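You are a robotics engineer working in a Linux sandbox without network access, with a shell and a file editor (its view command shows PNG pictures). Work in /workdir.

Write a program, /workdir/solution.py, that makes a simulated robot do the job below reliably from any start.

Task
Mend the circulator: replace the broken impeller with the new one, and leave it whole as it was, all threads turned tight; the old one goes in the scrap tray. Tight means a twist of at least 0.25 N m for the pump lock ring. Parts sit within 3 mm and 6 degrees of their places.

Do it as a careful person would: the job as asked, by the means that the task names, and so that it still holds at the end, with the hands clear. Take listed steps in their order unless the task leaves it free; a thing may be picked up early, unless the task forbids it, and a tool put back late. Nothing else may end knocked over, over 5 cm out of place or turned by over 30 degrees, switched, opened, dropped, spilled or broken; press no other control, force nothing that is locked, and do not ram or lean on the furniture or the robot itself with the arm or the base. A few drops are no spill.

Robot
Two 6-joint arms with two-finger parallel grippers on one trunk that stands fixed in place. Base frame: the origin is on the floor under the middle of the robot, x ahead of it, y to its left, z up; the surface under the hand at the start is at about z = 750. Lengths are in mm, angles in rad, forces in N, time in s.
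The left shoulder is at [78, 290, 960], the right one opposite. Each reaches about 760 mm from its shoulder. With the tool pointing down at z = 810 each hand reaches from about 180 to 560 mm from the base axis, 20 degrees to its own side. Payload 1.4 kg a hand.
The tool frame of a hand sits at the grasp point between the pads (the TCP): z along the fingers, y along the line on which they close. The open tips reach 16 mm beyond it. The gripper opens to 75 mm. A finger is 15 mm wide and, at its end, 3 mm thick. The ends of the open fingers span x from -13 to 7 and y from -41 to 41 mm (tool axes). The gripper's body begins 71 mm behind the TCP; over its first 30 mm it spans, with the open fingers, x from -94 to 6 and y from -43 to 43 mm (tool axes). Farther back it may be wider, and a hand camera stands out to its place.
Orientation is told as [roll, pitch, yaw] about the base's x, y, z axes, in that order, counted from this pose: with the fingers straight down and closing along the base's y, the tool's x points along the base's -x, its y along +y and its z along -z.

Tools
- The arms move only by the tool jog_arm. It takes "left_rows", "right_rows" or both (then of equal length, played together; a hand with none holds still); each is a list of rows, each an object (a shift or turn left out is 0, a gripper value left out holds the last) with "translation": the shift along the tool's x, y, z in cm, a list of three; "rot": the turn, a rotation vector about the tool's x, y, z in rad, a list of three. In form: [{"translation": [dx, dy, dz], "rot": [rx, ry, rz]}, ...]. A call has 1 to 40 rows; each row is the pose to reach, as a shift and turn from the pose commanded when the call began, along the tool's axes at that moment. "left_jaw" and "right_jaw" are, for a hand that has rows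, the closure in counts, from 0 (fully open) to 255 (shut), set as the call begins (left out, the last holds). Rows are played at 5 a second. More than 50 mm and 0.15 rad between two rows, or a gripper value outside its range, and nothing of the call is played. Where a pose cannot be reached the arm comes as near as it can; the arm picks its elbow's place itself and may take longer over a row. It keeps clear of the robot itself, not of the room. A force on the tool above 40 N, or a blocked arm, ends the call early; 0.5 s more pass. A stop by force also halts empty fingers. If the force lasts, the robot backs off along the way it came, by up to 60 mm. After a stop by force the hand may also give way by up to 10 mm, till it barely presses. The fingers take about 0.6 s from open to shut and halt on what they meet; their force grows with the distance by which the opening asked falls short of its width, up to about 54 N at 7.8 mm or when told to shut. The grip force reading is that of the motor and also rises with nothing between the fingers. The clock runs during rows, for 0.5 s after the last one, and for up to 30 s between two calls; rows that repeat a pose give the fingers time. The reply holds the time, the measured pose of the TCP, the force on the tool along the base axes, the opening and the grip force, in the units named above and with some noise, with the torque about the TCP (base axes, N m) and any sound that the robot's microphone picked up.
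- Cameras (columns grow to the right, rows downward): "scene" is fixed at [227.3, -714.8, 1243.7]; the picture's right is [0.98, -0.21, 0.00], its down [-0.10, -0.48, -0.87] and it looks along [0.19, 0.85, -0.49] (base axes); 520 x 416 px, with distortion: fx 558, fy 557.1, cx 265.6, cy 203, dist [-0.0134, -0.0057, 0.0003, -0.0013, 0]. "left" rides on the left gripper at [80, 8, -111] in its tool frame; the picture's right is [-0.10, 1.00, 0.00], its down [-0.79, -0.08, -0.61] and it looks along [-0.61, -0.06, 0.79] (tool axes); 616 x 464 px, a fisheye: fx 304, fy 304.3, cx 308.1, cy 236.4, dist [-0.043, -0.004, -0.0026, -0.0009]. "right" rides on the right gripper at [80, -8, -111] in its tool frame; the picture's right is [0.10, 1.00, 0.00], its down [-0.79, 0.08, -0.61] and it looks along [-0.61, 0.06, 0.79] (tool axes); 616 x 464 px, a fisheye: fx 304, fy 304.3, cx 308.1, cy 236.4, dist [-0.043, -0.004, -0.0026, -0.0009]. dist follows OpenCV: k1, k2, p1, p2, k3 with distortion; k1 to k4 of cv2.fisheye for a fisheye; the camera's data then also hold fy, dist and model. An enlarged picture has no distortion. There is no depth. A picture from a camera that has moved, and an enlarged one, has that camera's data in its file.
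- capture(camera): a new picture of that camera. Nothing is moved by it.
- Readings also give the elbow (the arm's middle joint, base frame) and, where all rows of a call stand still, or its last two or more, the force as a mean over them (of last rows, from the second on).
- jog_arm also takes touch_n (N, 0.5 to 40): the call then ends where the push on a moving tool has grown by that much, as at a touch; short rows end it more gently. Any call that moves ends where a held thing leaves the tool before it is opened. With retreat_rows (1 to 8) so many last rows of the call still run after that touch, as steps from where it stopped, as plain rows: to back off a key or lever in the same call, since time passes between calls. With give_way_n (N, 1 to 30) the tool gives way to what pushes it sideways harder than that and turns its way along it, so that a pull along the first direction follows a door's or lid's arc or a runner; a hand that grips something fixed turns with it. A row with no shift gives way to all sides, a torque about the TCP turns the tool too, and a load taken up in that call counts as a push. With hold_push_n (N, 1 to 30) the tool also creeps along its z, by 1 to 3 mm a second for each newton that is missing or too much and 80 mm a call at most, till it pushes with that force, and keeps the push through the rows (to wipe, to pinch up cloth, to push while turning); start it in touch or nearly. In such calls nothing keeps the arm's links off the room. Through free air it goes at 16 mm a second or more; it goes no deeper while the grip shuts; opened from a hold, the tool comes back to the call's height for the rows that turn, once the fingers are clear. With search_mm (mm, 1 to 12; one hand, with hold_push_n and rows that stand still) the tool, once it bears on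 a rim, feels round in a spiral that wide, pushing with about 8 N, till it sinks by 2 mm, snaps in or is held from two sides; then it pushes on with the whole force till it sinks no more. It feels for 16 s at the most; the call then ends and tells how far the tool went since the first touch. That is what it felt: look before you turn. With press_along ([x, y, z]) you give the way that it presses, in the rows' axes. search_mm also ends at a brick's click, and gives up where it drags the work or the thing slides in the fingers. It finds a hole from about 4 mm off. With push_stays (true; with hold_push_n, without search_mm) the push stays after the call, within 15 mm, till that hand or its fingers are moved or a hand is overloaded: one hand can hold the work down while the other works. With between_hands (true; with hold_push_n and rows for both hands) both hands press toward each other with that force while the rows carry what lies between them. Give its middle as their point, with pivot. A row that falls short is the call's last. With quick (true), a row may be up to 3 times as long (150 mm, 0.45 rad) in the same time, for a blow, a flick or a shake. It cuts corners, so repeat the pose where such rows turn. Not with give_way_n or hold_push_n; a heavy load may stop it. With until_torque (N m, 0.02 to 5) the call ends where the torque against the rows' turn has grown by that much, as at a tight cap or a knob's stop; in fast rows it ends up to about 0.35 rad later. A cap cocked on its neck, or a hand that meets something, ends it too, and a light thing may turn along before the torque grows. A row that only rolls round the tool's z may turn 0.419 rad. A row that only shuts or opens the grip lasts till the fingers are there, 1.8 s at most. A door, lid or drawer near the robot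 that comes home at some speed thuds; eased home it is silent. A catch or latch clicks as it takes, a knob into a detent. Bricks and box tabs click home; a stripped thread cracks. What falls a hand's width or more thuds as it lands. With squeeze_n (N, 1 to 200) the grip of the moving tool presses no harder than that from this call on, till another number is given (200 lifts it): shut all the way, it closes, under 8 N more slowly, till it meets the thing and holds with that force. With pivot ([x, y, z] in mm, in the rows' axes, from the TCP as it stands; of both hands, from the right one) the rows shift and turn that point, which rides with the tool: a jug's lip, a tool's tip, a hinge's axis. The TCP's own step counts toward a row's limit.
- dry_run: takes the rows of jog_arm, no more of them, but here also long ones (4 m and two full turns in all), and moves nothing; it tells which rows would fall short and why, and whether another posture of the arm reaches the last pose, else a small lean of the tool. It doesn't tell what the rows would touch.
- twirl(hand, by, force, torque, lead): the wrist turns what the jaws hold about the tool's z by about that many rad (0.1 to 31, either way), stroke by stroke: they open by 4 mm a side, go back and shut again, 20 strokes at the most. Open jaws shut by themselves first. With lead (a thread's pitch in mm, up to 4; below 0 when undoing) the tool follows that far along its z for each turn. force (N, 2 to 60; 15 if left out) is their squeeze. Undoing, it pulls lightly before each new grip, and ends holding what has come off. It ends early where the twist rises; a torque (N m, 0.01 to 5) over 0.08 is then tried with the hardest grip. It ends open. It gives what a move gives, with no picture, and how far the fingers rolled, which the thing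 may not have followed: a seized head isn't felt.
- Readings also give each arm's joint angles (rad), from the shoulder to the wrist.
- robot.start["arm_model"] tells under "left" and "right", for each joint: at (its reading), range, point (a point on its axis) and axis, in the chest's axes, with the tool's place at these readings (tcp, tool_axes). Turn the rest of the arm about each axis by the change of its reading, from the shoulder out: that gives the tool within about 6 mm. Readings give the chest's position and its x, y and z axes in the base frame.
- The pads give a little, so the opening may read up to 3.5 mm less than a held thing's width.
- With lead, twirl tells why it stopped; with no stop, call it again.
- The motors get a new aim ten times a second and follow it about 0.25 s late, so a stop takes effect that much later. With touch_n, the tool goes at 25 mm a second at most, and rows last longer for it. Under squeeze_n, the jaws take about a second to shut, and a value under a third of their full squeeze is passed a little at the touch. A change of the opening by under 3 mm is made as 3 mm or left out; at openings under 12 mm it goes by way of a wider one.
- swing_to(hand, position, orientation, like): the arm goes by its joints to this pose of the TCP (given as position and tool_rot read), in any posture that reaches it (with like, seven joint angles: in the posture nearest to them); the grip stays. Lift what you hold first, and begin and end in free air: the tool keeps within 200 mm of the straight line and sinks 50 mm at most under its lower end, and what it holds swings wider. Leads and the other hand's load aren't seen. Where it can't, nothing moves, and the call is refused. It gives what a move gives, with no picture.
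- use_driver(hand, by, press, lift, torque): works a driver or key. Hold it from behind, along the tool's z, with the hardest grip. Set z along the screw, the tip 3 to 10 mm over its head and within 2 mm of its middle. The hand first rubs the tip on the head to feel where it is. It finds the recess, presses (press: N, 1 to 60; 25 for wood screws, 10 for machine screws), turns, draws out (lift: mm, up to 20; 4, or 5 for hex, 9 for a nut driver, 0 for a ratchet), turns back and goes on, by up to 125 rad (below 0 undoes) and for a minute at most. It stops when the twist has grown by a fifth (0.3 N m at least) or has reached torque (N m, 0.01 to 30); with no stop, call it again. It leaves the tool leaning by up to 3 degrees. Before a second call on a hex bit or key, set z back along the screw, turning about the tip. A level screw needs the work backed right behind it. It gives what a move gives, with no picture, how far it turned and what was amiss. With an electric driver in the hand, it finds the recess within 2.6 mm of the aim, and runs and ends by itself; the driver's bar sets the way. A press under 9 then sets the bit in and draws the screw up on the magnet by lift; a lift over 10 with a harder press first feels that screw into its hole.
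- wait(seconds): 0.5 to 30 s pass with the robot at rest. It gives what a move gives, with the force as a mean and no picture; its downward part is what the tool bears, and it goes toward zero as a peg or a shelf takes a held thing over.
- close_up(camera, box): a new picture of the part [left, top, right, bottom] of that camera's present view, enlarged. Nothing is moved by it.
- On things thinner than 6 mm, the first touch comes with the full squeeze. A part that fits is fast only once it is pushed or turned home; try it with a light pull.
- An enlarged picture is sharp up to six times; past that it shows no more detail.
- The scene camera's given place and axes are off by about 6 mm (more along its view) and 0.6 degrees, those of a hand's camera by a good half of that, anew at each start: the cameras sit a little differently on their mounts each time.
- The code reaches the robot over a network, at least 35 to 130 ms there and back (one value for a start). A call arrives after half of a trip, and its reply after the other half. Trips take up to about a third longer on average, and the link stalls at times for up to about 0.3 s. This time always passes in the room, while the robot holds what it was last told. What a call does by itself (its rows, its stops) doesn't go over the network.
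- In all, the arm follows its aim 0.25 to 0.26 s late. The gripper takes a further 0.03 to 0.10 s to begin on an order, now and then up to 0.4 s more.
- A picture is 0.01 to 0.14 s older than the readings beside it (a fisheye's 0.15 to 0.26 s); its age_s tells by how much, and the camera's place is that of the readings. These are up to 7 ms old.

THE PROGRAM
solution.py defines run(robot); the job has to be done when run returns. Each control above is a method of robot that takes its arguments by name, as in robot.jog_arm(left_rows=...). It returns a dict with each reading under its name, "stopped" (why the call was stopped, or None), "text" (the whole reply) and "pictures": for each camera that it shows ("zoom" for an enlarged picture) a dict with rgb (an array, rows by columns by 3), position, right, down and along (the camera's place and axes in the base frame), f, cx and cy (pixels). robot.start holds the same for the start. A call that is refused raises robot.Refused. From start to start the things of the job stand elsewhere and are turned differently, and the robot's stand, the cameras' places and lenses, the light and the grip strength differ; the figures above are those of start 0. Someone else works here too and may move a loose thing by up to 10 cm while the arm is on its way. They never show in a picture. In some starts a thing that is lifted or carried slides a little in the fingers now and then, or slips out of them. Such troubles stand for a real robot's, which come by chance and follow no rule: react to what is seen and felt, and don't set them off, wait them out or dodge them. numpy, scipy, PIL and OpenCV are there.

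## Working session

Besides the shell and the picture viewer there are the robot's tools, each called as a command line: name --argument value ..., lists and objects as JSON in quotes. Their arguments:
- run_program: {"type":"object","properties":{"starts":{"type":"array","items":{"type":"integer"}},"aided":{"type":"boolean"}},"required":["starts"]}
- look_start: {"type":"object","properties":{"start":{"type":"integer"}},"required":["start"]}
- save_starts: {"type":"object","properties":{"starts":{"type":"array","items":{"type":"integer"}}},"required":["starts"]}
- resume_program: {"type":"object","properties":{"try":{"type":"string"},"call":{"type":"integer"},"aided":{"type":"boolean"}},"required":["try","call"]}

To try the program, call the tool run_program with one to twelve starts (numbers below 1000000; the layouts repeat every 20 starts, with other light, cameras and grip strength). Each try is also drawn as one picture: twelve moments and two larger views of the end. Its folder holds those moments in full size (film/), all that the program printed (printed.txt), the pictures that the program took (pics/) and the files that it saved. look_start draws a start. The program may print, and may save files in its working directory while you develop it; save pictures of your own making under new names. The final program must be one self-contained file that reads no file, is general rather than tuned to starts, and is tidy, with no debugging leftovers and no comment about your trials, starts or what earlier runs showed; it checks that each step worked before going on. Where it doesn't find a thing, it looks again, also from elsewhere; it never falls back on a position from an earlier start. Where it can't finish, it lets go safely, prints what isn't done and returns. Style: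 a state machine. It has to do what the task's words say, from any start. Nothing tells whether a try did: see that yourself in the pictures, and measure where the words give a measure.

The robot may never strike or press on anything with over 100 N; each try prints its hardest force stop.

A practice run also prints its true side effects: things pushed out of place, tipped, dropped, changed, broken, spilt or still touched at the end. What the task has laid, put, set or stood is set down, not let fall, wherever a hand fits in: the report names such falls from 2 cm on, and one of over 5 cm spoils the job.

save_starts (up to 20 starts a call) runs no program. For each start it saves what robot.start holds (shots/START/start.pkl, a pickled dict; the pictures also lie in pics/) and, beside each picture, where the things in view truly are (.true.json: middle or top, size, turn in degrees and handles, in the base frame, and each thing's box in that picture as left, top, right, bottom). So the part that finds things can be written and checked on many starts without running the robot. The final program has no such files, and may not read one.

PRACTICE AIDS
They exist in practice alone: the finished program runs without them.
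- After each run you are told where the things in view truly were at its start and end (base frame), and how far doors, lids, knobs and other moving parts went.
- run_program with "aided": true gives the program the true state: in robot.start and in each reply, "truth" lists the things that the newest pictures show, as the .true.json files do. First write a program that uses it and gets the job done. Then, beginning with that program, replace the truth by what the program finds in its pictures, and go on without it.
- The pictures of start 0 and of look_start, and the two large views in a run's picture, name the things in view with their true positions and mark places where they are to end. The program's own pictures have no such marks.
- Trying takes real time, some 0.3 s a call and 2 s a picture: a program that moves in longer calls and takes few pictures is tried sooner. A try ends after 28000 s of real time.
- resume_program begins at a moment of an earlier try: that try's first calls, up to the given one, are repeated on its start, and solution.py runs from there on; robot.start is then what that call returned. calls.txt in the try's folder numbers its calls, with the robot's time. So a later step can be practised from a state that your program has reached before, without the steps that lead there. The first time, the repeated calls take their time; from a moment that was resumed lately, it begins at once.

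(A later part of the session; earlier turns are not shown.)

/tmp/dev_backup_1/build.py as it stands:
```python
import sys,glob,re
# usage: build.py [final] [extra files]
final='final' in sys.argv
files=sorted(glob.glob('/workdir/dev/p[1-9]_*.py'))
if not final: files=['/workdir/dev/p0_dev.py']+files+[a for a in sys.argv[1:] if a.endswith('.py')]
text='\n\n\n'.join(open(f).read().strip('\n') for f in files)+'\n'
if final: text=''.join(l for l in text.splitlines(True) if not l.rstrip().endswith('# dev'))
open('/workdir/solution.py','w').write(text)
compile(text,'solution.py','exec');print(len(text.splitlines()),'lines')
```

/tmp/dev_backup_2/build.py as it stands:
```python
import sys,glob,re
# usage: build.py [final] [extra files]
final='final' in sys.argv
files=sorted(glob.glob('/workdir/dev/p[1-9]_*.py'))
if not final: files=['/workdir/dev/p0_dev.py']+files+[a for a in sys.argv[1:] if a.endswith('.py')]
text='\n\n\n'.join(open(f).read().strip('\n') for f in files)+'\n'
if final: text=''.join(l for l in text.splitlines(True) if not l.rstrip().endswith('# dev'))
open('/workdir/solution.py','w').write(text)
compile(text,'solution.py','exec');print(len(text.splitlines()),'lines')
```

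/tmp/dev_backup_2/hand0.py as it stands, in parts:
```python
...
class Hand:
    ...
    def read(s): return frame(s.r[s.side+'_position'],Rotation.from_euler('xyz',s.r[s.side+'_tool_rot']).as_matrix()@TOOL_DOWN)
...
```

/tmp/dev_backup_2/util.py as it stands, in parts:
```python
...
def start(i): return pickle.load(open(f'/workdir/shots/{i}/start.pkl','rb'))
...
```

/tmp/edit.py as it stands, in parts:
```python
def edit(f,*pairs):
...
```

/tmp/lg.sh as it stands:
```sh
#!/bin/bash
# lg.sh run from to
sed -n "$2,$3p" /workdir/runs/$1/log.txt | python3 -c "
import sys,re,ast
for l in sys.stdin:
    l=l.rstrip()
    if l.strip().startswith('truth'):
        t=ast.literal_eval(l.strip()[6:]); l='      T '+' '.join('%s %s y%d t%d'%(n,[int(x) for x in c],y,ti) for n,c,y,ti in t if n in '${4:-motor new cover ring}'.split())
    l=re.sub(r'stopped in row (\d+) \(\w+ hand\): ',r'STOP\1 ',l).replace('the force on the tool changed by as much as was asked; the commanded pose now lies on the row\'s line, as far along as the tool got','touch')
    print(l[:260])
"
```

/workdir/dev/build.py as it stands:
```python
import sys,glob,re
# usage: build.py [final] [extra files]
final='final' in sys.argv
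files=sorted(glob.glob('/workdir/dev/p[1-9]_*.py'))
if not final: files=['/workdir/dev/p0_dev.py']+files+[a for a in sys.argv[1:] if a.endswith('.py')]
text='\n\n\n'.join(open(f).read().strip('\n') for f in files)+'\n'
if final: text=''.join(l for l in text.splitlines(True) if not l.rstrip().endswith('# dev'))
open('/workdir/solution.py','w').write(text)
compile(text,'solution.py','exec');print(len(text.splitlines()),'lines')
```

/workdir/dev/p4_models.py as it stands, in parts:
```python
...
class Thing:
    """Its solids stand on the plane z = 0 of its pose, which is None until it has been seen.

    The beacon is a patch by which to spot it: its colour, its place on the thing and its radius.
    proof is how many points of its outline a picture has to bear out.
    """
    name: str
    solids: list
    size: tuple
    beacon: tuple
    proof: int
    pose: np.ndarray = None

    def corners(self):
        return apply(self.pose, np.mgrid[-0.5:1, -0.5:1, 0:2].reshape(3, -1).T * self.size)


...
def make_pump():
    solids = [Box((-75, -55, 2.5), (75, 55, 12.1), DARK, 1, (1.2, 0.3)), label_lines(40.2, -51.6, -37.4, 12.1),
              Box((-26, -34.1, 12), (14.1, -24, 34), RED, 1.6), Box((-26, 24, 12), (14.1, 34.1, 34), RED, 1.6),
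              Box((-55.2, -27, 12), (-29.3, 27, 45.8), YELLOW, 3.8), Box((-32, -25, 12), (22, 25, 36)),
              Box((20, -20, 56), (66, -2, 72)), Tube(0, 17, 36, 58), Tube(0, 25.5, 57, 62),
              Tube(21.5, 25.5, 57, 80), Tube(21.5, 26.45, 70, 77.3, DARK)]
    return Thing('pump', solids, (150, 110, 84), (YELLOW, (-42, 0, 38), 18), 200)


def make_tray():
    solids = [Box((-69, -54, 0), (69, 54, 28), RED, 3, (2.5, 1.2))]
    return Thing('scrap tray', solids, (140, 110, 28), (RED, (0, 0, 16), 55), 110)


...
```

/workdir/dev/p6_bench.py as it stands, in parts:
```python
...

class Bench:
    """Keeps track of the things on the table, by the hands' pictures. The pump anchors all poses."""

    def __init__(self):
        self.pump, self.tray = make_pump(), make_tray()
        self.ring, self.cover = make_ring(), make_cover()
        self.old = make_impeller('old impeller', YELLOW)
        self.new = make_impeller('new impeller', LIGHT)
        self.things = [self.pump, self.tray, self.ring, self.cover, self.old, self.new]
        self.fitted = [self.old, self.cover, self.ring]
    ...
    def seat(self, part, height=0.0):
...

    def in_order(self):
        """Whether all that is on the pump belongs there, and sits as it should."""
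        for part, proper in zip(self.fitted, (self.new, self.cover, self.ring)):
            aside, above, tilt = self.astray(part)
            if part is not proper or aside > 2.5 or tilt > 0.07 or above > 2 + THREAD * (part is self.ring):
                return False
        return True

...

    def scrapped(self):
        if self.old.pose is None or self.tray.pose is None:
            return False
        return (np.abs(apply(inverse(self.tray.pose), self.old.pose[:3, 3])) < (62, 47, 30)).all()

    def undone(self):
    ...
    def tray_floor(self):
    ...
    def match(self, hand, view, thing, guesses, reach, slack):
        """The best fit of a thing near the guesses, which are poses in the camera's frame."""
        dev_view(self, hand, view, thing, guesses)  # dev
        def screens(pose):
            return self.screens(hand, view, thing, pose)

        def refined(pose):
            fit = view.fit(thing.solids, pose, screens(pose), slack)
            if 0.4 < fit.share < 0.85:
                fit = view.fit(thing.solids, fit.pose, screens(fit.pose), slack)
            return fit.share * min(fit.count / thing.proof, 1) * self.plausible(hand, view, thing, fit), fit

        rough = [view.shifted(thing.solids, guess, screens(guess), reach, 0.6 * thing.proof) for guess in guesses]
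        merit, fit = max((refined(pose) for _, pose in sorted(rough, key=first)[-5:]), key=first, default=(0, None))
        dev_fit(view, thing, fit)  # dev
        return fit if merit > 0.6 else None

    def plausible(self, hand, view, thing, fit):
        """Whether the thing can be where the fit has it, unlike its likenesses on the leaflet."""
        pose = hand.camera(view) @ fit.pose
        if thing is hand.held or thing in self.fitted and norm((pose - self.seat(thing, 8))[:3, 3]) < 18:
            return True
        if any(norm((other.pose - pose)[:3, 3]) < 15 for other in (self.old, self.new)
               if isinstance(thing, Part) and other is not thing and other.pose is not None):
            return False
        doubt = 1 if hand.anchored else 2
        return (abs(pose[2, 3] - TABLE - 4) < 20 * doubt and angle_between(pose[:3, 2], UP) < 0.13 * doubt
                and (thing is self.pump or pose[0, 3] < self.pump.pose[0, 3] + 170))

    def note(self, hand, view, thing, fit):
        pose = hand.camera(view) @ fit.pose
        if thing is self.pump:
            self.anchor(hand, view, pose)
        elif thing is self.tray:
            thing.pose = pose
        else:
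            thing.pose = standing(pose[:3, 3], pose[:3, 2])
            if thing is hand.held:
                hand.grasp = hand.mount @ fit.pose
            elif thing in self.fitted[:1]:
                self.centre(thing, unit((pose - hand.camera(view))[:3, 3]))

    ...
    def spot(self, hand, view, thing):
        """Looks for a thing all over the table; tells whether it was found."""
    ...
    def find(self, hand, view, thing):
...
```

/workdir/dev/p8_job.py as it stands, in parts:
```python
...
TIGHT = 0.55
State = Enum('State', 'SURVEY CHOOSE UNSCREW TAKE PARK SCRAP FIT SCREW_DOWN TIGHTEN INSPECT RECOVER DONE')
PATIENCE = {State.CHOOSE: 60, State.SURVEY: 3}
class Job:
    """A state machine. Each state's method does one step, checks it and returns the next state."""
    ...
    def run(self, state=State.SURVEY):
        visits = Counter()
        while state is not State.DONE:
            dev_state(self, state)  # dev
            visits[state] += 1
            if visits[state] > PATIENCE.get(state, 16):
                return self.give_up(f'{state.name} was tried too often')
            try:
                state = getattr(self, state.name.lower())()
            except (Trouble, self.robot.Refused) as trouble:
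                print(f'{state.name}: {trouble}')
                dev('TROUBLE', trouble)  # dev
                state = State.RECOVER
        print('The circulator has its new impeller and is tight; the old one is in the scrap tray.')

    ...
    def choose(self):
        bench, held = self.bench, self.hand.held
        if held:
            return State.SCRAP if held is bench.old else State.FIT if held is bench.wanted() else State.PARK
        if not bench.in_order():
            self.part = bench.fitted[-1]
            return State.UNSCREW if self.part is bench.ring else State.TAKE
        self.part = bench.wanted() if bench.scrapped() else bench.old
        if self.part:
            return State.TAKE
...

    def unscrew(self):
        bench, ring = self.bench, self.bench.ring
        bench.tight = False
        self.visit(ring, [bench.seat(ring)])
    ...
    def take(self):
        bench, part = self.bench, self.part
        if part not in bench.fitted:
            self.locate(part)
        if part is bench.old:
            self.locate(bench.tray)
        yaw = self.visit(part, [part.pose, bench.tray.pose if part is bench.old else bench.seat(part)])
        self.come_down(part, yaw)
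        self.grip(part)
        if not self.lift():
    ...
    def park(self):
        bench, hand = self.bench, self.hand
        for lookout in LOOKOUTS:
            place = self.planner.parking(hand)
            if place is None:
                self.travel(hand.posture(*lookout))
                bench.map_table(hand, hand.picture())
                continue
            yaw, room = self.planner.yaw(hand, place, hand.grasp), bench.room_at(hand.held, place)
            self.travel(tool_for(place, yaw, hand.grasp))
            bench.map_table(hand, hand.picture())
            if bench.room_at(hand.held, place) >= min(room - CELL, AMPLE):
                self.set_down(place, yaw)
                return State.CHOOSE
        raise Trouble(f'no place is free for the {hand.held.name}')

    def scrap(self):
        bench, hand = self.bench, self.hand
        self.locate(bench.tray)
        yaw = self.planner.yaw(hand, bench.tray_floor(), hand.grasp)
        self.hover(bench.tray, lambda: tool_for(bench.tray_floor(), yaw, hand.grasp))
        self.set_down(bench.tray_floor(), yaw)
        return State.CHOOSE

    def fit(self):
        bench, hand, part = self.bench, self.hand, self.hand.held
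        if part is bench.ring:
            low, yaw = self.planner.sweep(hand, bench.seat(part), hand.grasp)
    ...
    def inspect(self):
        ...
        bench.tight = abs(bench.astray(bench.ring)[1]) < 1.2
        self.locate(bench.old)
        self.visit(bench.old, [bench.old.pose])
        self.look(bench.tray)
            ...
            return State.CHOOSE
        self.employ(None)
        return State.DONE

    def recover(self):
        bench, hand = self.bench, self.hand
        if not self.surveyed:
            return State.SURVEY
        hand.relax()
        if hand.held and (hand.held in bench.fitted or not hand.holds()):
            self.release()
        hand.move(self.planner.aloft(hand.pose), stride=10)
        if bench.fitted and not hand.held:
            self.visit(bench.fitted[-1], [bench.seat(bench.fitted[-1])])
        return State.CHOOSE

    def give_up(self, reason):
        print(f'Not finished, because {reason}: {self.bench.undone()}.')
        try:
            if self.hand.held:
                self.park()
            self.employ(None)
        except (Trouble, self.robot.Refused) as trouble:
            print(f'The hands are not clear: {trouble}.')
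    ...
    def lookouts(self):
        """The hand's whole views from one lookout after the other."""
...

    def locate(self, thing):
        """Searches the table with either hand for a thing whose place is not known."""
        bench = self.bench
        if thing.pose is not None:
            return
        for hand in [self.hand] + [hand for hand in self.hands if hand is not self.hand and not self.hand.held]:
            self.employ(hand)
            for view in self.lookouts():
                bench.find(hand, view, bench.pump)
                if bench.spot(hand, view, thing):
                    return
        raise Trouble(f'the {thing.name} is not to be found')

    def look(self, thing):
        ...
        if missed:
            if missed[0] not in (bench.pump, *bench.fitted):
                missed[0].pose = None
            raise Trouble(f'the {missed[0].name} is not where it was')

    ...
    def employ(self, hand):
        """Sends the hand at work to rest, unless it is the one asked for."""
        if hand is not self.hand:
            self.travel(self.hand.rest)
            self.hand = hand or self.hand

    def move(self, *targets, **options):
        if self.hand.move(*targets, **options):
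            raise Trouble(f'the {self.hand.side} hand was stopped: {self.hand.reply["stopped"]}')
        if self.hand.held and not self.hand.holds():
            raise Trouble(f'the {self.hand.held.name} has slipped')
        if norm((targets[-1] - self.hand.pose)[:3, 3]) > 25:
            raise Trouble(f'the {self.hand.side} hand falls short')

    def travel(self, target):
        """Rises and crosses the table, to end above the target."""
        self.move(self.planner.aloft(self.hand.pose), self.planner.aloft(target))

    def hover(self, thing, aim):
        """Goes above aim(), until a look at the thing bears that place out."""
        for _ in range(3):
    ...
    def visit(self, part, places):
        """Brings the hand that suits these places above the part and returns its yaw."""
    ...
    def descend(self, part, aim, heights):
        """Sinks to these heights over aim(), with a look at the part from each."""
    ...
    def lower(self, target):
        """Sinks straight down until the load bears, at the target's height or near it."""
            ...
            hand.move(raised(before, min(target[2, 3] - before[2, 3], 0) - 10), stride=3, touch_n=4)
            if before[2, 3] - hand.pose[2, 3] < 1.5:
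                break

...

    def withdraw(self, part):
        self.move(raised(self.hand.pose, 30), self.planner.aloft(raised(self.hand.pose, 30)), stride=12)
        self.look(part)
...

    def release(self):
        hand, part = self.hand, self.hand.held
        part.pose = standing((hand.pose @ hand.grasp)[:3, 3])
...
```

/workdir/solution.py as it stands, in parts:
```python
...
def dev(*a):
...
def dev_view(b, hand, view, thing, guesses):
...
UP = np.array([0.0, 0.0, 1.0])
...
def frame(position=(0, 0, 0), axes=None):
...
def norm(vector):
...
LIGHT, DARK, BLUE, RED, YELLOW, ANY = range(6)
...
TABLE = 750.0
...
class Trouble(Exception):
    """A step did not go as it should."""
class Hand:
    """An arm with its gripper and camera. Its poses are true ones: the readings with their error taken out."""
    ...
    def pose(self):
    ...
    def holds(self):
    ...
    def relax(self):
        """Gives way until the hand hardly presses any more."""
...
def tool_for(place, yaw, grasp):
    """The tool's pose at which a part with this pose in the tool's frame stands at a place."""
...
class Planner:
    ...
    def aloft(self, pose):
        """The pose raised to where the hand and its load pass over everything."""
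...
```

```bash
cd /workdir; cat > /tmp/e.py <<'E'
exec(open('/tmp/edit.py').read())
edit('p4_models.py',("(YELLOW, (-42, 0, 38), 18), 200)","(YELLOW, (-42, 0, 38), 18), 280)"),("(RED, (0, 0, 16), 55), 110)","(RED, (0, 0, 16), 55), 140)"),
("    proof is how many points of its outline a picture has to bear out.","    proof is how many points of its outline a picture has to bear out at the least."))
edit('p6_bench.py',
("""class Bench:
""","""FULL_PROOF = 140


class Bench:
"""),
("""    def scrapped(self):
""","""    def lose(self, thing):
        if thing in self.fitted:
            self.fitted.remove(thing)
        if thing is not self.pump:
            thing.pose = None

    def lost(self):
        return [thing for thing in self.things if thing.pose is None]

    def scrapped(self):
"""),
("""        dev_view(self, hand, view, thing, guesses)  # dev
""","""        dev_view(self, hand, view, thing, guesses)  # dev
        proof = thing.proof if thing is hand.held or thing in self.fitted else max(thing.proof, FULL_PROOF)

"""),
("min(fit.count / thing.proof, 1)","min(fit.count / proof, 1)"),
("reach, 0.6 * thing.proof)","reach, 0.6 * proof)"),
("""        if thing is hand.held or thing in self.fitted and norm((pose - self.seat(thing, 8))[:3, 3]) < 18:
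            return True
""","""        if thing is hand.held or thing in self.fitted and self.near_seat(thing, pose):
            return True
"""),
("""    def in_order(self):
""","""    def near_seat(self, part, pose):
        return norm((pose - self.seat(part, 10))[:3, 3]) < 20

    def in_order(self):
"""),
("""            elif thing in self.fitted[:1]:
                self.centre""","""            elif thing in self.fitted and not self.near_seat(thing, pose):
                self.fitted.remove(thing)
            elif thing in self.fitted and thing in (self.old, self.new):
                self.centre"""))
edit('p8_job.py',
("SURVEY CHOOSE UNSCREW","SURVEY CHOOSE SEARCH UNSCREW"),
("""        if held:
            return State.SCRAP if""","""        if bench.lost():
            return State.SEARCH
        if held:
            return State.SCRAP if"""),
("""    def unscrew(self):
""","""    def search(self):
        bench, thing = self.bench, self.bench.lost()[0]
        if isinstance(thing, Part) and not self.hand.held and self.fallen_back(thing):
            return State.CHOOSE
        for hand in [self.hand] + [hand for hand in self.hands if hand is not self.hand and not self.hand.held]:
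            self.employ(hand)
            for view in self.lookouts():
                bench.find(hand, view, bench.pump)
                if bench.spot(hand, view, thing):
                    return State.CHOOSE
        raise Trouble(f'the {thing.name} is not to be found')

    def unscrew(self):
"""),
("""        if part not in bench.fitted:
            self.locate(part)
        if part is bench.old:
            self.locate(bench.tray)
""",""),
("""        self.locate(bench.tray)
        yaw = self.planner.yaw(hand, bench.tray_floor(), hand.grasp)
        self.hover(bench.tray, lambda: tool_for(bench.tray_floor(), yaw, hand.grasp))
""","""        yaw = self.planner.yaw(hand, bench.tray_floor(), hand.grasp)

        def aim():
            return tool_for(bench.tray_floor(), yaw, hand.grasp)

        self.hover(bench.tray, aim)
        self.descend(bench.tray, aim, (45,))
"""),
("""        self.locate(bench.old)
""",""),
("""        bench, hand = self.bench, self.hand
        if not self.surveyed:
            return State.SURVEY
        hand.relax()
        if hand.held and (hand.held in bench.fitted or not hand.holds()):
            self.release()
        hand.move(self.planner.aloft(hand.pose), stride=10)
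        if bench.fitted and not hand.held:
            self.visit(bench.fitted[-1], [bench.seat(bench.fitted[-1])])
        return State.CHOOSE

    def give_up(self, reason):
        print(f'Not finished, because {reason}: {self.bench.undone()}.')
        try:
            if self.hand.held:
                self.park()
            self.employ(None)
        except (Trouble, self.robot.Refused) as trouble:
            print(f'The hands are not clear: {trouble}.')
""","""        if not self.surveyed:
            return State.SURVEY
        self.back_off()
        if not any(self.bench.find(self.hand, view, self.bench.pump) for view in self.lookouts()):
            raise Trouble('the pump is not to be found')
        return State.CHOOSE

    def give_up(self):
        \"\"\"Empties the hand, in a free place or else on what lies under it, and sends it to rest.\"\"\"
        for step in (self.back_off, self.park, self.unload, self.retire):
            try:
                if self.hand.held or step in (self.back_off, self.retire):
                    step()
            except (Trouble, self.robot.Refused) as trouble:
                print(f'GIVE_UP: {trouble}')
        print(f'Not finished: {self.bench.undone()}.')
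"""),
("""                return self.give_up(f'{state.name} was tried too often')
""","""                return self.give_up()
"""),
("""    def locate(self, thing):
        \"\"\"Searches the table with either hand for a thing whose place is not known.\"\"\"
        bench = self.bench
        if thing.pose is not None:
            return
        for hand in [self.hand] + [hand for hand in self.hands if hand is not self.hand and not self.hand.held]:
            self.employ(hand)
            for view in self.lookouts():
                bench.find(hand, view, bench.pump)
                if bench.spot(hand, view, thing):
                    return
        raise Trouble(f'the {thing.name} is not to be found')
""","""    def fallen_back(self, part):
        \"\"\"Looks for a lost part on the pump; tells whether it was found.\"\"\"
        bench = self.bench
        if any(other.seat == part.seat for other in bench.fitted):
            return False
        part.pose = bench.seat(part, 6)
        bench.fitted.append(part)
        try:
            self.visit(part, [part.pose])
        except Trouble:
            bench.lose(part)
        return part.pose is not None
"""),
("""            if missed[0] not in (bench.pump, *bench.fitted):
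                missed[0].pose = None
""","""            bench.lose(missed[0])
"""),
("""        \"\"\"Sends the hand at work to rest, unless it is the one asked for.\"\"\"
        if hand is not self.hand:
            self.travel(self.hand.rest)
            self.hand = hand or self.hand
""","""        if hand is not self.hand:
            self.retire()
            self.hand = hand

    def retire(self):
        self.travel(self.hand.rest)

    def back_off(self):
        \"\"\"Lets go of what has slipped or sits on the pump, and rises.\"\"\"
        hand, part = self.hand, self.hand.held
        hand.relax()
        if part and not hand.holds():
            self.release()
            self.bench.lose(part)
        elif part in self.bench.fitted:
            self.release()
        hand.move(self.planner.aloft(hand.pose), stride=10)
"""),
("""        self.employ(None)
        return State.DONE""","""        self.retire()
        return State.DONE"""),
("""        if self.hand.held and not self.hand.holds():
            raise Trouble(f'the {self.hand.held.name} has slipped')
        if norm((targets""","""        self.check_load()
        if norm((targets"""),
("""            if before[2, 3] - hand.pose[2, 3] < 1.5:
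""","""            self.check_load()
            if before[2, 3] - hand.pose[2, 3] < 1.5:
"""),
("""    def withdraw(self, part):
""","""    def unload(self):
        self.lower(frame(TABLE * UP))
        self.release()

    def withdraw(self, part):
"""),
("""    def release(self):
""","""    def check_load(self):
        if self.hand.held and not self.hand.holds():
            raise Trouble(f'the {self.hand.held.name} has slipped')

    def release(self):
"""))
E
python3 /tmp/e.py; cat > dev/x_slip.py <<'E'
import os
def induce(plan):
    """plan: list of (state, part name prefix, nth long carrying call in that state, share of rows)"""
    plain, state_of = Hand.jog, dict(name=None, n=0)
    global dev_state
    old_state = dev_state
    def dev_state(job, state):
        state_of.update(name=state.name, n=0); old_state(job, state)
    def jog(self, poses, gap=None, **o):
        if self.held and gap is None and 'until_torque' not in o and norm((poses[-1] - self.pose)[:3, 3]) > 12 and not (state_of['name'] == 'UNSCREW' and poses[-1][2, 3] - self.pose[2, 3] < 12):
            state_of['n'] += 1
            for p in plan:
                if p[0] == state_of['name'] and self.held.name.startswith(p[1]) and p[2] == state_of['n']:
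                    k = max(1, int(round(p[3] * len(poses))))
                    if plain(self, poses[:k] + poses[k - 1:k], None, **o): state_of['n'] -= 1; return True
                    plan.remove(p)
                    plain(self, [self.pose] * 2, min(75, self.gap + 9)); plain(self, [self.pose] * 3, 0)
                    self.reply = dict(self.reply, stopped='INDUCED SLIP %s' % (p,)); dev('SLIP', p)
                    return True
        return plain(self, poses, gap, **o)
    Hand.jog = jog
PLANS = [
    [('UNSCREW', 'lock', 1, 1), ('TAKE', 'cover', 1, 1), ('TAKE', 'old', 1, 1), ('TAKE', 'new', 1, .3), ('FIT', 'lock', 1, .5)],
    [('TAKE', 'cover', 1, .4), ('TAKE', 'old', 1, .5), ('SCRAP', 'old', 1, .9), ('FIT', 'new', 2, 1), ('FIT', 'cover', 2, 1), ('FIT', 'lock', 2, 1)],
    [('UNSCREW', 'lock', 2, 1), ('PARK', 'lock', 1, .8), ('PARK', 'cover', 1, .8), ('TAKE', 'old', 2, 1), ('FIT', 'new', 1, .4)],
    [('TAKE', 'cover', 2, 1), ('SCRAP', 'old', 1, .45), ('TAKE', 'new', 1, 1), ('FIT', 'cover', 1, .4), ('FIT', 'lock', 1, 1)],
]
def run(robot):
    number = int(os.getcwd().split('start')[-1]) if 'start' in os.getcwd() else 0
    print('cwd', os.getcwd())
    induce(list(PLANS[number % len(PLANS)]))
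    Job(robot).run()
E
python3 dev/build.py dev/x_slip.py; grep -n "def run" solution.py
```

```text
1480 lines
1025:    def run(self, state=State.SURVEY):
1445:def run(robot):
1476:def run(robot):
```

```bash
cd /workdir; python3 - <<'E'
s=open('dev/x_slip.py').read()
s=s.replace("""    number = int(os.getcwd().split('start')[-1]) if 'start' in os.getcwd() else 0
    print('cwd', os.getcwd())
""","""    number = int([t for t in robot.start['truth'] if t['name'] == 'circulator motor'][0]['centre'][0])
""").replace("import os\n","")
open('dev/x_slip.py','w').write(s)
E
python3 dev/build.py dev/x_slip.py
```

```text
1478 lines
```

run_program --starts '[66,64,60,63]' --aided true

```text
start 66: the program ran to its end; ended at 1099 s after 647 calls; force stops 0; side effects: none; picture: runs/024_start66/film.png
truly, at the start (base frame, mm): circulator motor middle [424.0, -1.0, 792.0], turned -97.0 degrees; new impeller middle [373.0, 179.0, 772.0], turned -132.0 degrees; pump cover middle [424.0, -1.0, 841.0], turned -97.0 degrees; pump lock ring middle [424.0, -1.0, 828.0], turned -97.0 degrees; scrap top [315.0, -186.0, 754.0], turned -82.0 degrees; scrap tray middle [315.0, -186.0, 764.0], turned -82.0 degrees; impeller board middle [362.0, 160.0, 755.0], turned -97.0 degrees; circulator leaflet middle [626.0, 55.0, 883.0], turned -89.0 degrees
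truly, at the end (base frame, mm): circulator motor middle [426.0, -1.0, 792.0], turned -88.0 degrees; new impeller middle [426.0, -1.0, 828.0], turned -128.0 degrees; pump cover middle [426.0, -2.0, 841.0], turned -89.0 degrees; pump lock ring middle [348.0, 0.0, 765.0], turned 69.0 degrees; broken impeller middle [316.0, -187.0, 768.0], turned -95.0 degrees; scrap top [315.0, -186.0, 754.0], turned -82.0 degrees; impeller board middle [362.0, 160.0, 755.0], turned -97.0 degrees; scrap tray middle [315.0, -186.0, 764.0], turned -82.0 degrees
truly, parts that move: pizza box left lid wing turns from 90 (shut) to 0 (open) degrees: 0 at the start, 0 to 0 on the way, 0 at the end; pizza box lid turns from 90 (shut) to 0 (open) degrees: 0 at the start, 0 to 0 on the way, 0 at the end
UNSCREW: the lock ring has slipped
UNSCREW: the lock ring has slipped
UNSCREW: the lock ring has slipped
UNSCREW: the lock ring has slipped
UNSCREW: the lock ring has slipped
UNSCREW: the lock ring has slipped
UNSCREW: the lock ring has slipped
UNSCREW: the lock ring has slipped
UNSCREW: the lock ring has slipped
TAKE: the cover has slipped
TAKE: the old impeller has slipped
TAKE: the left hand was stopped: INDUCED SLIP ('TAKE', 'new', 1, 0.3)
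TAKE: the fingers have missed the new impeller
TAKE: the new impeller has moved
FIT: the right hand was stopped: INDUCED SLIP ('FIT', 'lock', 1, 0.5)
SEARCH: the lock ring is not to be found
SEARCH: the lock ring is not to be found
Not finished: the lock ring is not fitted, the lock ring is not tight.

start 64: the program ran to its end; ended at 741 s after 438 calls; force stops 0; side effects: dp worn was dropped, not set down; picture: runs/024_start64/film.png
truly, at the start (base frame, mm): circulator motor middle [373.0, 4.0, 792.0], turned -97.0 degrees; new impeller middle [374.0, 192.0, 772.0], turned -93.0 degrees; pump cover middle [373.0, 4.0, 841.0], turned -97.0 degrees; pump lock ring middle [373.0, 4.0, 828.0], turned -97.0 degrees; scrap top [420.0, -193.0, 754.0], turned -82.0 degrees; impeller board middle [374.0, 192.0, 755.0], turned -93.0 degrees; scrap tray middle [420.0, -193.0, 764.0], turned -82.0 degrees; circulator leaflet middle [632.0, 67.0, 883.0], turned -88.0 degrees
truly, at the end (base frame, mm): circulator motor middle [373.0, 4.0, 792.0], turned -97.0 degrees; pump cover middle [373.0, 4.0, 841.0], turned -102.0 degrees; pump lock ring middle [373.0, 4.0, 828.0], turned 47.0 degrees; broken impeller middle [414.0, -189.0, 768.0], turned -99.0 degrees; scrap top [420.0, -193.0, 754.0], turned -82.0 degrees; impeller board middle [374.0, 192.0, 755.0], turned -93.0 degrees; scrap tray middle [420.0, -193.0, 764.0], turned -82.0 degrees
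TAKE: the cover is stuck
TAKE: the old impeller is stuck
SCRAP: the right hand was stopped: INDUCED SLIP ('SCRAP', 'old', 1, 0.9)
TAKE: the old impeller has moved
FIT: the left hand was stopped: INDUCED SLIP ('FIT', 'lock', 2, 1)
The circulator has its new impeller and is tight; the old one is in the scrap tray.

start 60: the program ran to its end; ended at 950 s after 587 calls; force stops 0; side effects: none; picture: runs/024_start60/film.png
truly, at the start (base frame, mm): circulator motor middle [446.0, -18.0, 792.0], turned -93.0 degrees; new impeller middle [429.0, 208.0, 772.0], turned 146.0 degrees; pump cover middle [446.0, -18.0, 841.0], turned -93.0 degrees; pump lock ring middle [446.0, -18.0, 828.0], turned -93.0 degrees; scrap top [438.0, -187.0, 754.0], turned -84.0 degrees; scrap tray middle [438.0, -187.0, 764.0], turned -84.0 degrees; impeller board middle [414.0, 181.0, 755.0], turned -79.0 degrees; circulator leaflet middle [638.0, 35.0, 883.0], turned -85.0 degrees
truly, at the end (base frame, mm): circulator motor middle [445.0, -18.0, 792.0], turned -92.0 degrees; new impeller middle [444.0, 110.0, 764.0], turned -169.0 degrees; pump cover middle [446.0, -18.0, 841.0], turned -136.0 degrees; pump lock ring middle [445.0, -18.0, 828.0], turned -23.0 degrees; broken impeller middle [437.0, -187.0, 768.0], turned -83.0 degrees; scrap top [438.0, -187.0, 754.0], turned -84.0 degrees; impeller board middle [414.0, 181.0, 755.0], turned -79.0 degrees; scrap tray middle [438.0, -187.0, 764.0], turned -84.0 degrees
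UNSCREW: the left hand was stopped: INDUCED SLIP ('UNSCREW', 'lock', 2, 1)
PARK: the right hand was stopped: INDUCED SLIP ('PARK', 'lock', 1, 0.8)
PARK: the right hand was stopped: INDUCED SLIP ('PARK', 'cover', 1, 0.8)
TAKE: the right hand was stopped: INDUCED SLIP ('TAKE', 'old', 2, 1)
FIT: the left hand was stopped: INDUCED SLIP ('FIT', 'new', 1, 0.4)
TAKE: the new impeller is not where it was
TAKE: the new impeller is not where it was
TAKE: the new impeller is not where it was
TAKE: the new impeller has slipped
SEARCH: the new impeller is not to be found
TAKE: the fingers have missed the new impeller
The circulator has its new impeller and is tight; the old one is in the scrap tray.

start 63: the program ran to its end; ended at 809 s after 493 calls; force stops 0; side effects: none; picture: runs/024_start63/film.png
truly, at the start (base frame, mm): circulator motor middle [415.0, -14.0, 792.0], turned -83.0 degrees; new impeller middle [452.0, 173.0, 772.0], turned -102.0 degrees; pump cover middle [415.0, -14.0, 841.0], turned -83.0 degrees; pump lock ring middle [415.0, -14.0, 828.0], turned -83.0 degrees; scrap top [477.0, -192.0, 754.0], turned -89.0 degrees; scrap tray middle [477.0, -192.0, 764.0], turned -89.0 degrees; impeller board middle [469.0, 170.0, 755.0], turned -91.0 degrees; circulator leaflet middle [684.0, 131.0, 883.0], turned -83.0 degrees
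truly, at the end (base frame, mm): circulator motor middle [414.0, -14.0, 792.0], turned -84.0 degrees; pump cover middle [414.0, -14.0, 841.0], turned -83.0 degrees; pump lock ring middle [414.0, -14.0, 828.0], turned -33.0 degrees; broken impeller middle [477.0, -194.0, 768.0], turned -80.0 degrees; scrap top [477.0, -192.0, 754.0], turned -89.0 degrees; scrap tray middle [477.0, -192.0, 764.0], turned -89.0 degrees; impeller board middle [468.0, 170.0, 755.0], turned -91.0 degrees
truly, parts that move: pizza box left lid wing turns from 90 (shut) to 0 (open) degrees: 0 at the start, 0 to 0 on the way, 0 at the end; pizza box lid flap turns from 90 (shut) to 0 (open) degrees: 0 at the start, 0 to 0 on the way, 0 at the end
TAKE: the right hand was stopped: INDUCED SLIP ('TAKE', 'cover', 2, 1)
SCRAP: the right hand was stopped: INDUCED SLIP ('SCRAP', 'old', 1, 0.45)
TAKE: the left hand was stopped: INDUCED SLIP ('TAKE', 'new', 1, 1)
FIT: the left hand was stopped: INDUCED SLIP ('FIT', 'cover', 1, 0.4)
FIT: the right hand was stopped: INDUCED SLIP ('FIT', 'lock', 1, 1)
The circulator has its new impeller and is tight; the old one is in the scrap tray.
```

```bash
cd /workdir; /tmp/lg.sh 024_start66 1 3000 "motor ring" | grep -n -E "==|SLIP|TROUBLE" | head -70; /tmp/lg.sh 024_start66 150 215 "motor ring" | cut -c1-220
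```

```text
1:== SURVEY None call 0 t0
16:== CHOOSE None call 6 t15
17:== UNSCREW lock ring call 6 t15
153:   SLIP ('UNSCREW', 'lock', 1, 1)
155:   TROUBLE the lock ring has slipped
156:== RECOVER lock ring call 108 t217
161:== CHOOSE lock ring call 112 t223
162:== SEARCH lock ring call 112 t223
169:== CHOOSE lock ring call 114 t226
170:== UNSCREW lock ring call 114 t226
197:   TROUBLE the lock ring has slipped
198:== RECOVER lock ring call 130 t252
203:== CHOOSE lock ring call 134 t258
204:== SEARCH lock ring call 134 t258
211:== CHOOSE lock ring call 136 t262
212:== UNSCREW lock ring call 136 t262
240:   TROUBLE the lock ring has slipped
241:== RECOVER lock ring call 153 t290
246:== CHOOSE lock ring call 157 t295
247:== SEARCH lock ring call 157 t295
260:== CHOOSE lock ring call 161 t302
261:== UNSCREW lock ring call 161 t302
288:   TROUBLE the lock ring has slipped
289:== RECOVER lock ring call 177 t326
294:== CHOOSE lock ring call 181 t332
295:== SEARCH lock ring call 181 t332
308:== CHOOSE lock ring call 185 t338
309:== UNSCREW lock ring call 185 t338
336:   TROUBLE the lock ring has slipped
337:== RECOVER lock ring call 201 t364
342:== CHOOSE lock ring call 205 t370
343:== SEARCH lock ring call 205 t370
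356:== CHOOSE lock ring call 209 t376
357:== UNSCREW lock ring call 209 t376
384:   TROUBLE the lock ring has slipped
385:== RECOVER lock ring call 225 t402
390:== CHOOSE lock ring call 229 t407
391:== SEARCH lock ring call 229 t407
405:== CHOOSE lock ring call 233 t414
406:== UNSCREW lock ring call 233 t414
433:   TROUBLE the lock ring has slipped
434:== RECOVER lock ring call 249 t439
441:== CHOOSE lock ring call 253 t444
442:== SEARCH lock ring call 253 t444
456:== CHOOSE lock ring call 257 t452
457:== UNSCREW lock ring call 257 t452
486:   TROUBLE the lock ring has slipped
487:== RECOVER lock ring call 275 t480
494:== CHOOSE lock ring call 279 t486
495:== SEARCH lock ring call 279 t486
509:== CHOOSE lock ring call 283 t492
510:== UNSCREW lock ring call 283 t492
537:   TROUBLE the lock ring has slipped
538:== RECOVER lock ring call 299 t518
545:== CHOOSE lock ring call 303 t524
546:== SEARCH lock ring call 303 t524
560:== CHOOSE lock ring call 307 t531
561:== UNSCREW lock ring call 307 t531
589:== CHOOSE lock ring call 324 t558
590:== PARK lock ring call 324 t558
600:== CHOOSE lock ring call 332 t574
601:== TAKE cover call 332 t574
629:   SLIP ('TAKE', 'cover', 1, 1)
631:   TROUBLE the cover has slipped
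632:== RECOVER cover call 350 t602
639:== CHOOSE cover call 354 t608
640:== SEARCH cover call 354 t608
654:== CHOOSE cover call 358 t615
655:== TAKE cover call 358 t615
681:== CHOOSE cover call 373 t636
      #105 t211 r 11 {'touch_n': 12} at [427.5   4.9 869.3] miss [ 2.1 -2.9 -2.4] [-0.7 -0.3 -0. ] F [0.2, 0.5, -0.5] T [0.01, -0.04, -0.01] gap 58.5 lee 0.40
      #106 t212 r 2 {'right_jaw': 25} at [427.4   5.  871. ] miss [-0.1  0.1  1.7] [-0.1 -0.1 -0. ] F [-0.4, 0.2, -0.4] T [0.0, 0.0, -0.01] gap 67.3 lee 0.39
      #107 t216 r 3 {'right_jaw': 255} at [426.8   4.8 873.2] miss [-0.6 -0.2  2.2] [ 0.1  0.3 -0.1] F [-0.8, -0.4, -0.1] T [0.02, 0.01, -0.01] gap 26.0 lee 0.39
   SLIP ('UNSCREW', 'lock', 1, 1)
      #108 t217 r 4  at [427.6   5.6 905.2] miss [ 0.8  0.8 -2.8] [-0.1  0.1  0. ] F [0.3, -0.2, -0.8] T [0.06, 0.02, -0.02] gap 25.7 lee 0.32
   TROUBLE the lock ring has slipped
== RECOVER lock ring call 108 t217
      #109 t219 r 3 {'squeeze_n': 200, 'right_jaw': 0} at [428.4   4.8 909. ] miss [ 0.8 -0.8  3.8] [-0.1 -0.7 -0. ] F [-0.8, -0.6, -0.1] T [0.01, -0.01, 0.0] gap 74.9 lee 0.32
      #110 t220 r 2  at [428.4   4.8 909. ] miss [0. 0. 0.] [0. 0. 0.] F [-0.8, -0.3, 0.5] T [0.02, 0.01, -0.02] gap 74.9 lee 0.32
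      #111 t223 r 13  at [ 300.5 -139.7  998.6] miss [ 0.5  0.3 -1.4] [ 0.2 -0.   0.3] F [0.4, 0.7, 0.1] T [0.0, -0.04, 0.0] gap 74.9 lee 0.50
   fit 27 (027) pump 0.82 363
== CHOOSE lock ring call 112 t223
== SEARCH lock ring call 112 t223
   plan right 0.2 0.0
      #113 t226 r 11  at [427.7   5.  908.9] miss [ 2.7 -2.   0.9] [ 0.  -0.6 -0.4] F [1.9, 1.7, -0.1] T [0.02, -0.01, 0.02] gap 74.9 lee 0.32
   fit 28 (028) pump 0.85 348
   fit 29 (028) lock ring 0.95 173
   look lock ring from pump [-0.42 -0.25 77.79] tilt [ 0.17 -0.21] in tool [21.63  9.93 78.55] error [  5.24 -10.9   -8.  ] [-3.95  3.85  0.19]
      T motor [424, -1, 792] y-97 t0 ring [424, -1, 836] y60 t0
== CHOOSE lock ring call 114 t226
== UNSCREW lock ring call 114 t226
   plan right 0.2 0.0
      #115 t228 r 3  at [423.6   5.7 907.6] miss [-1.  -1.  -0.4] [-0.3  0.3  0. ] F [-0.8, -0.2, -0.2] T [0.02, 0.02, 0.0] gap 74.9 lee 0.31
   fit 30 (030) pump 0.88 362
   fit 31 (030) lock ring 0.9 165
   look lock ring from pump [-0.37 -0.09 77.77] tilt [ 0.21 -0.15] in tool [11.97  1.07 79.61] error [  5.57 -10.38  -7.4 ] [-4.13  3.74  0.25]
      T motor [424, -1, 792] y-97 t0 ring [424, -1, 836] y60 t0
      #117 t232 r 11  at [425.3  11.4 907.5] miss [-1.1  1.9 -0.5] [0.1 0.2 0.1] F [2.2, 2.4, 0.0] T [-0.03, 0.03, 0.01] gap 74.9 lee 0.19
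      #118 t233 r 3  at [424.1  10.9 884.9] miss [-2.3  1.4 -2. ] [-0.1  0.5  0.2] F [-0.7, 0.1, -1.3] T [0.02, 0.02, -0.02] gap 74.9 lee 0.25
      #119 t234 r 2  at [427.8  10.  883. ] miss [1.4 0.5 0.1] [-0.  -0.2 -0.1] F [0.2, -0.4, -0.2] T [-0.01, 0.04, -0.03] gap 74.9 lee 0.25
   fit 32 (032) pump 0.84 385
   fit 33 (032) lock ring 0.86 157
   look lock ring from pump [-0.04 -0.01 77.82] tilt [-0.   -0.08] in tool [ 4.33 -2.26 55.73] error [ 5.17 -6.69 -7.05] [-3.84  4.23  0.45]
      T motor [424, -1, 792] y-97 t0 ring [424, -1, 836] y60 t0
      #121 t237 r 3  at [425.4   9.7 866. ] miss [-1.2  0.1 -3. ] [ 0.   0.6 -0. ] F [1.3, -0.1, -0.3] T [0.0, -0.04, 0.0] gap 74.9 lee 0.25
      #122 t238 r 2  at [426.6   8.  867. ] miss [-0.  -1.6  2. ] [ 0.  -0.6 -0.2] F [0.4, 0.7, 0.4] T [0.01, 0.02, -0.03] gap 74.9 lee 0.25
   fit 34 (034) pump 0.8 372
   fit 35 (034) lock ring 0.84 148
   look lock ring from pump [-0.11 -0.05 77.81] tilt [-0.12  0.04] in tool [ 5.89  0.52 38.2 ] error [ 4.76 -6.38 -7.6 ] [-3.89  4.17  0.51]
      T motor [424, -1, 792] y-97 t0 ring [424, -1, 836] y60 t0
      #124 t240 r 2  at [427.7   9.8 862.9] miss [1.2 0.2 6. ] [ 0.3 -0.6  0. ] F [-0.7, -0.4, 1.0] T [-0.02, 0.01, 0.0] gap 74.9 lee 0.25
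      #125 t241 r 2  at [426.5   9.2 850.9] miss [-0.  -0.4 -1.5] [-0.1 -0.1  0. ] F [-0.3, 0.0, 0.3] T [0.01, -0.02, -0.03] gap 74.9 lee 0.25
      #126 t242 r 2  at [427.2  10.1 850.7] miss [0.7 0.5 1.3] [ 0.1 -0.2  0. ] F [0.3, 0.9, -0.3] T [-0.01, 0.0, -0.03] gap 74.9 lee 0.25
      #127 t245 r 3 {'squeeze_n': 20, 'right_jaw': 255} at [425.8   9.4 847.4] miss [-1.4 -0.7 -3.3] [-0.1  0.5  0. ] F [-0.1, -0.8, -0.1] T [0.03, -0.03, -0.01] gap 58.8 lee 0.25
      #128 t248 r 19  at [453.4  15.1 855.6] miss [25.4 11.4  7.2] [  5.7  -3.6 -68.9] F [-0.6, -1.3, -0.7] T [0.02, -0.01, -0.01] gap 32.0 lee 0.41 STOP10 the held thing left the tool; the commanded pose is now the meas
      #129 t251 r 10 {'touch_n': 12} at [448.9  12.  875.9] miss [-4.5 -3.1 -3.7] [-0.7  1.2  0.1] F [-0.4, -0.7, 0.1] T [0.01, -0.04, -0.01] gap 0.0 lee 0.38
      #130 t252 r 4  at [450.7  12.9 910.2] miss [1.8 0.9 2.2] [ 0.2 -0.2  0.1] F [-0.7, -0.4, 0.6] T [-0.01, -0.01, 0.0] gap 0.0 lee 0.31
   TROUBLE the lock ring has slipped
== RECOVER lock ring call 130 t252
      #131 t254 r 3 {'squeeze_n': 200, 'right_jaw': 0} at [450.7  13.3 910.7] miss [0.  0.4 0.5] [ 0.  -0.1  0. ] F [-0.1, 0.9, 1.1] T [-0.02, 0.02, -0.02] gap 74.9 lee 0.31
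      #132 t255 r 2  at [450.7  13.3 910.7] miss [0. 0. 0.] [0. 0. 0.] F [0.0, 0.9, 0.2] T [0.02, -0.02, -0.05] gap 74.9 lee 0.31
      #133 t258 r 12  at [ 296.8 -139.9  998.4] miss [-3.2  0.1 -1.6] [-0.1  0.5  0.3] F [2.1, 0.9, 0.5] T [0.01, 0.05, 0.03] gap 74.9 lee 0.48
   fit 36 (036) pump 0.82 364
== CHOOSE lock ring call 134 t258
== SEARCH lock ring call 134 t258
   plan right 0.2 0.0
      #135 t262 r 11  at [429.4   7.  911.2] miss [ 4.4 -0.1  3.2] [ 0.  -0.7 -0.2] F [-0.7, -1.4, -0.5] T [0.01, -0.04, 0.02] gap 74.9 lee 0.30
   fit 37 (037) pump 0.86 352
   fit 38 (037) lock ring 0.95 174
   look lock ring from pump [-0.37 -0.22 77.79] tilt [ 0.16 -0.16] in tool [23.52  7.92 80.53] error [  4.88 -10.68  -7.54] [-3.94  3.85  0.09]
      T motor [424, -1, 792] y-96 t0 ring [424, -1, 836] y61 t0
== CHOOSE lock ring call 136 t262
== UNSCREW lock ring call 136 t262
   plan right 0.2 0.0
      #137 t265 r 3  at [423.2   5.1 903.3] miss [-1.5 -1.6 -4.7] [-0.2  0.5  0.2] F [0.9, 0.0, -0.1] T [0.0, 0.01, -0.04] gap 74.9 lee 0.32
   fit 39 (039) pump 0.89 364
```

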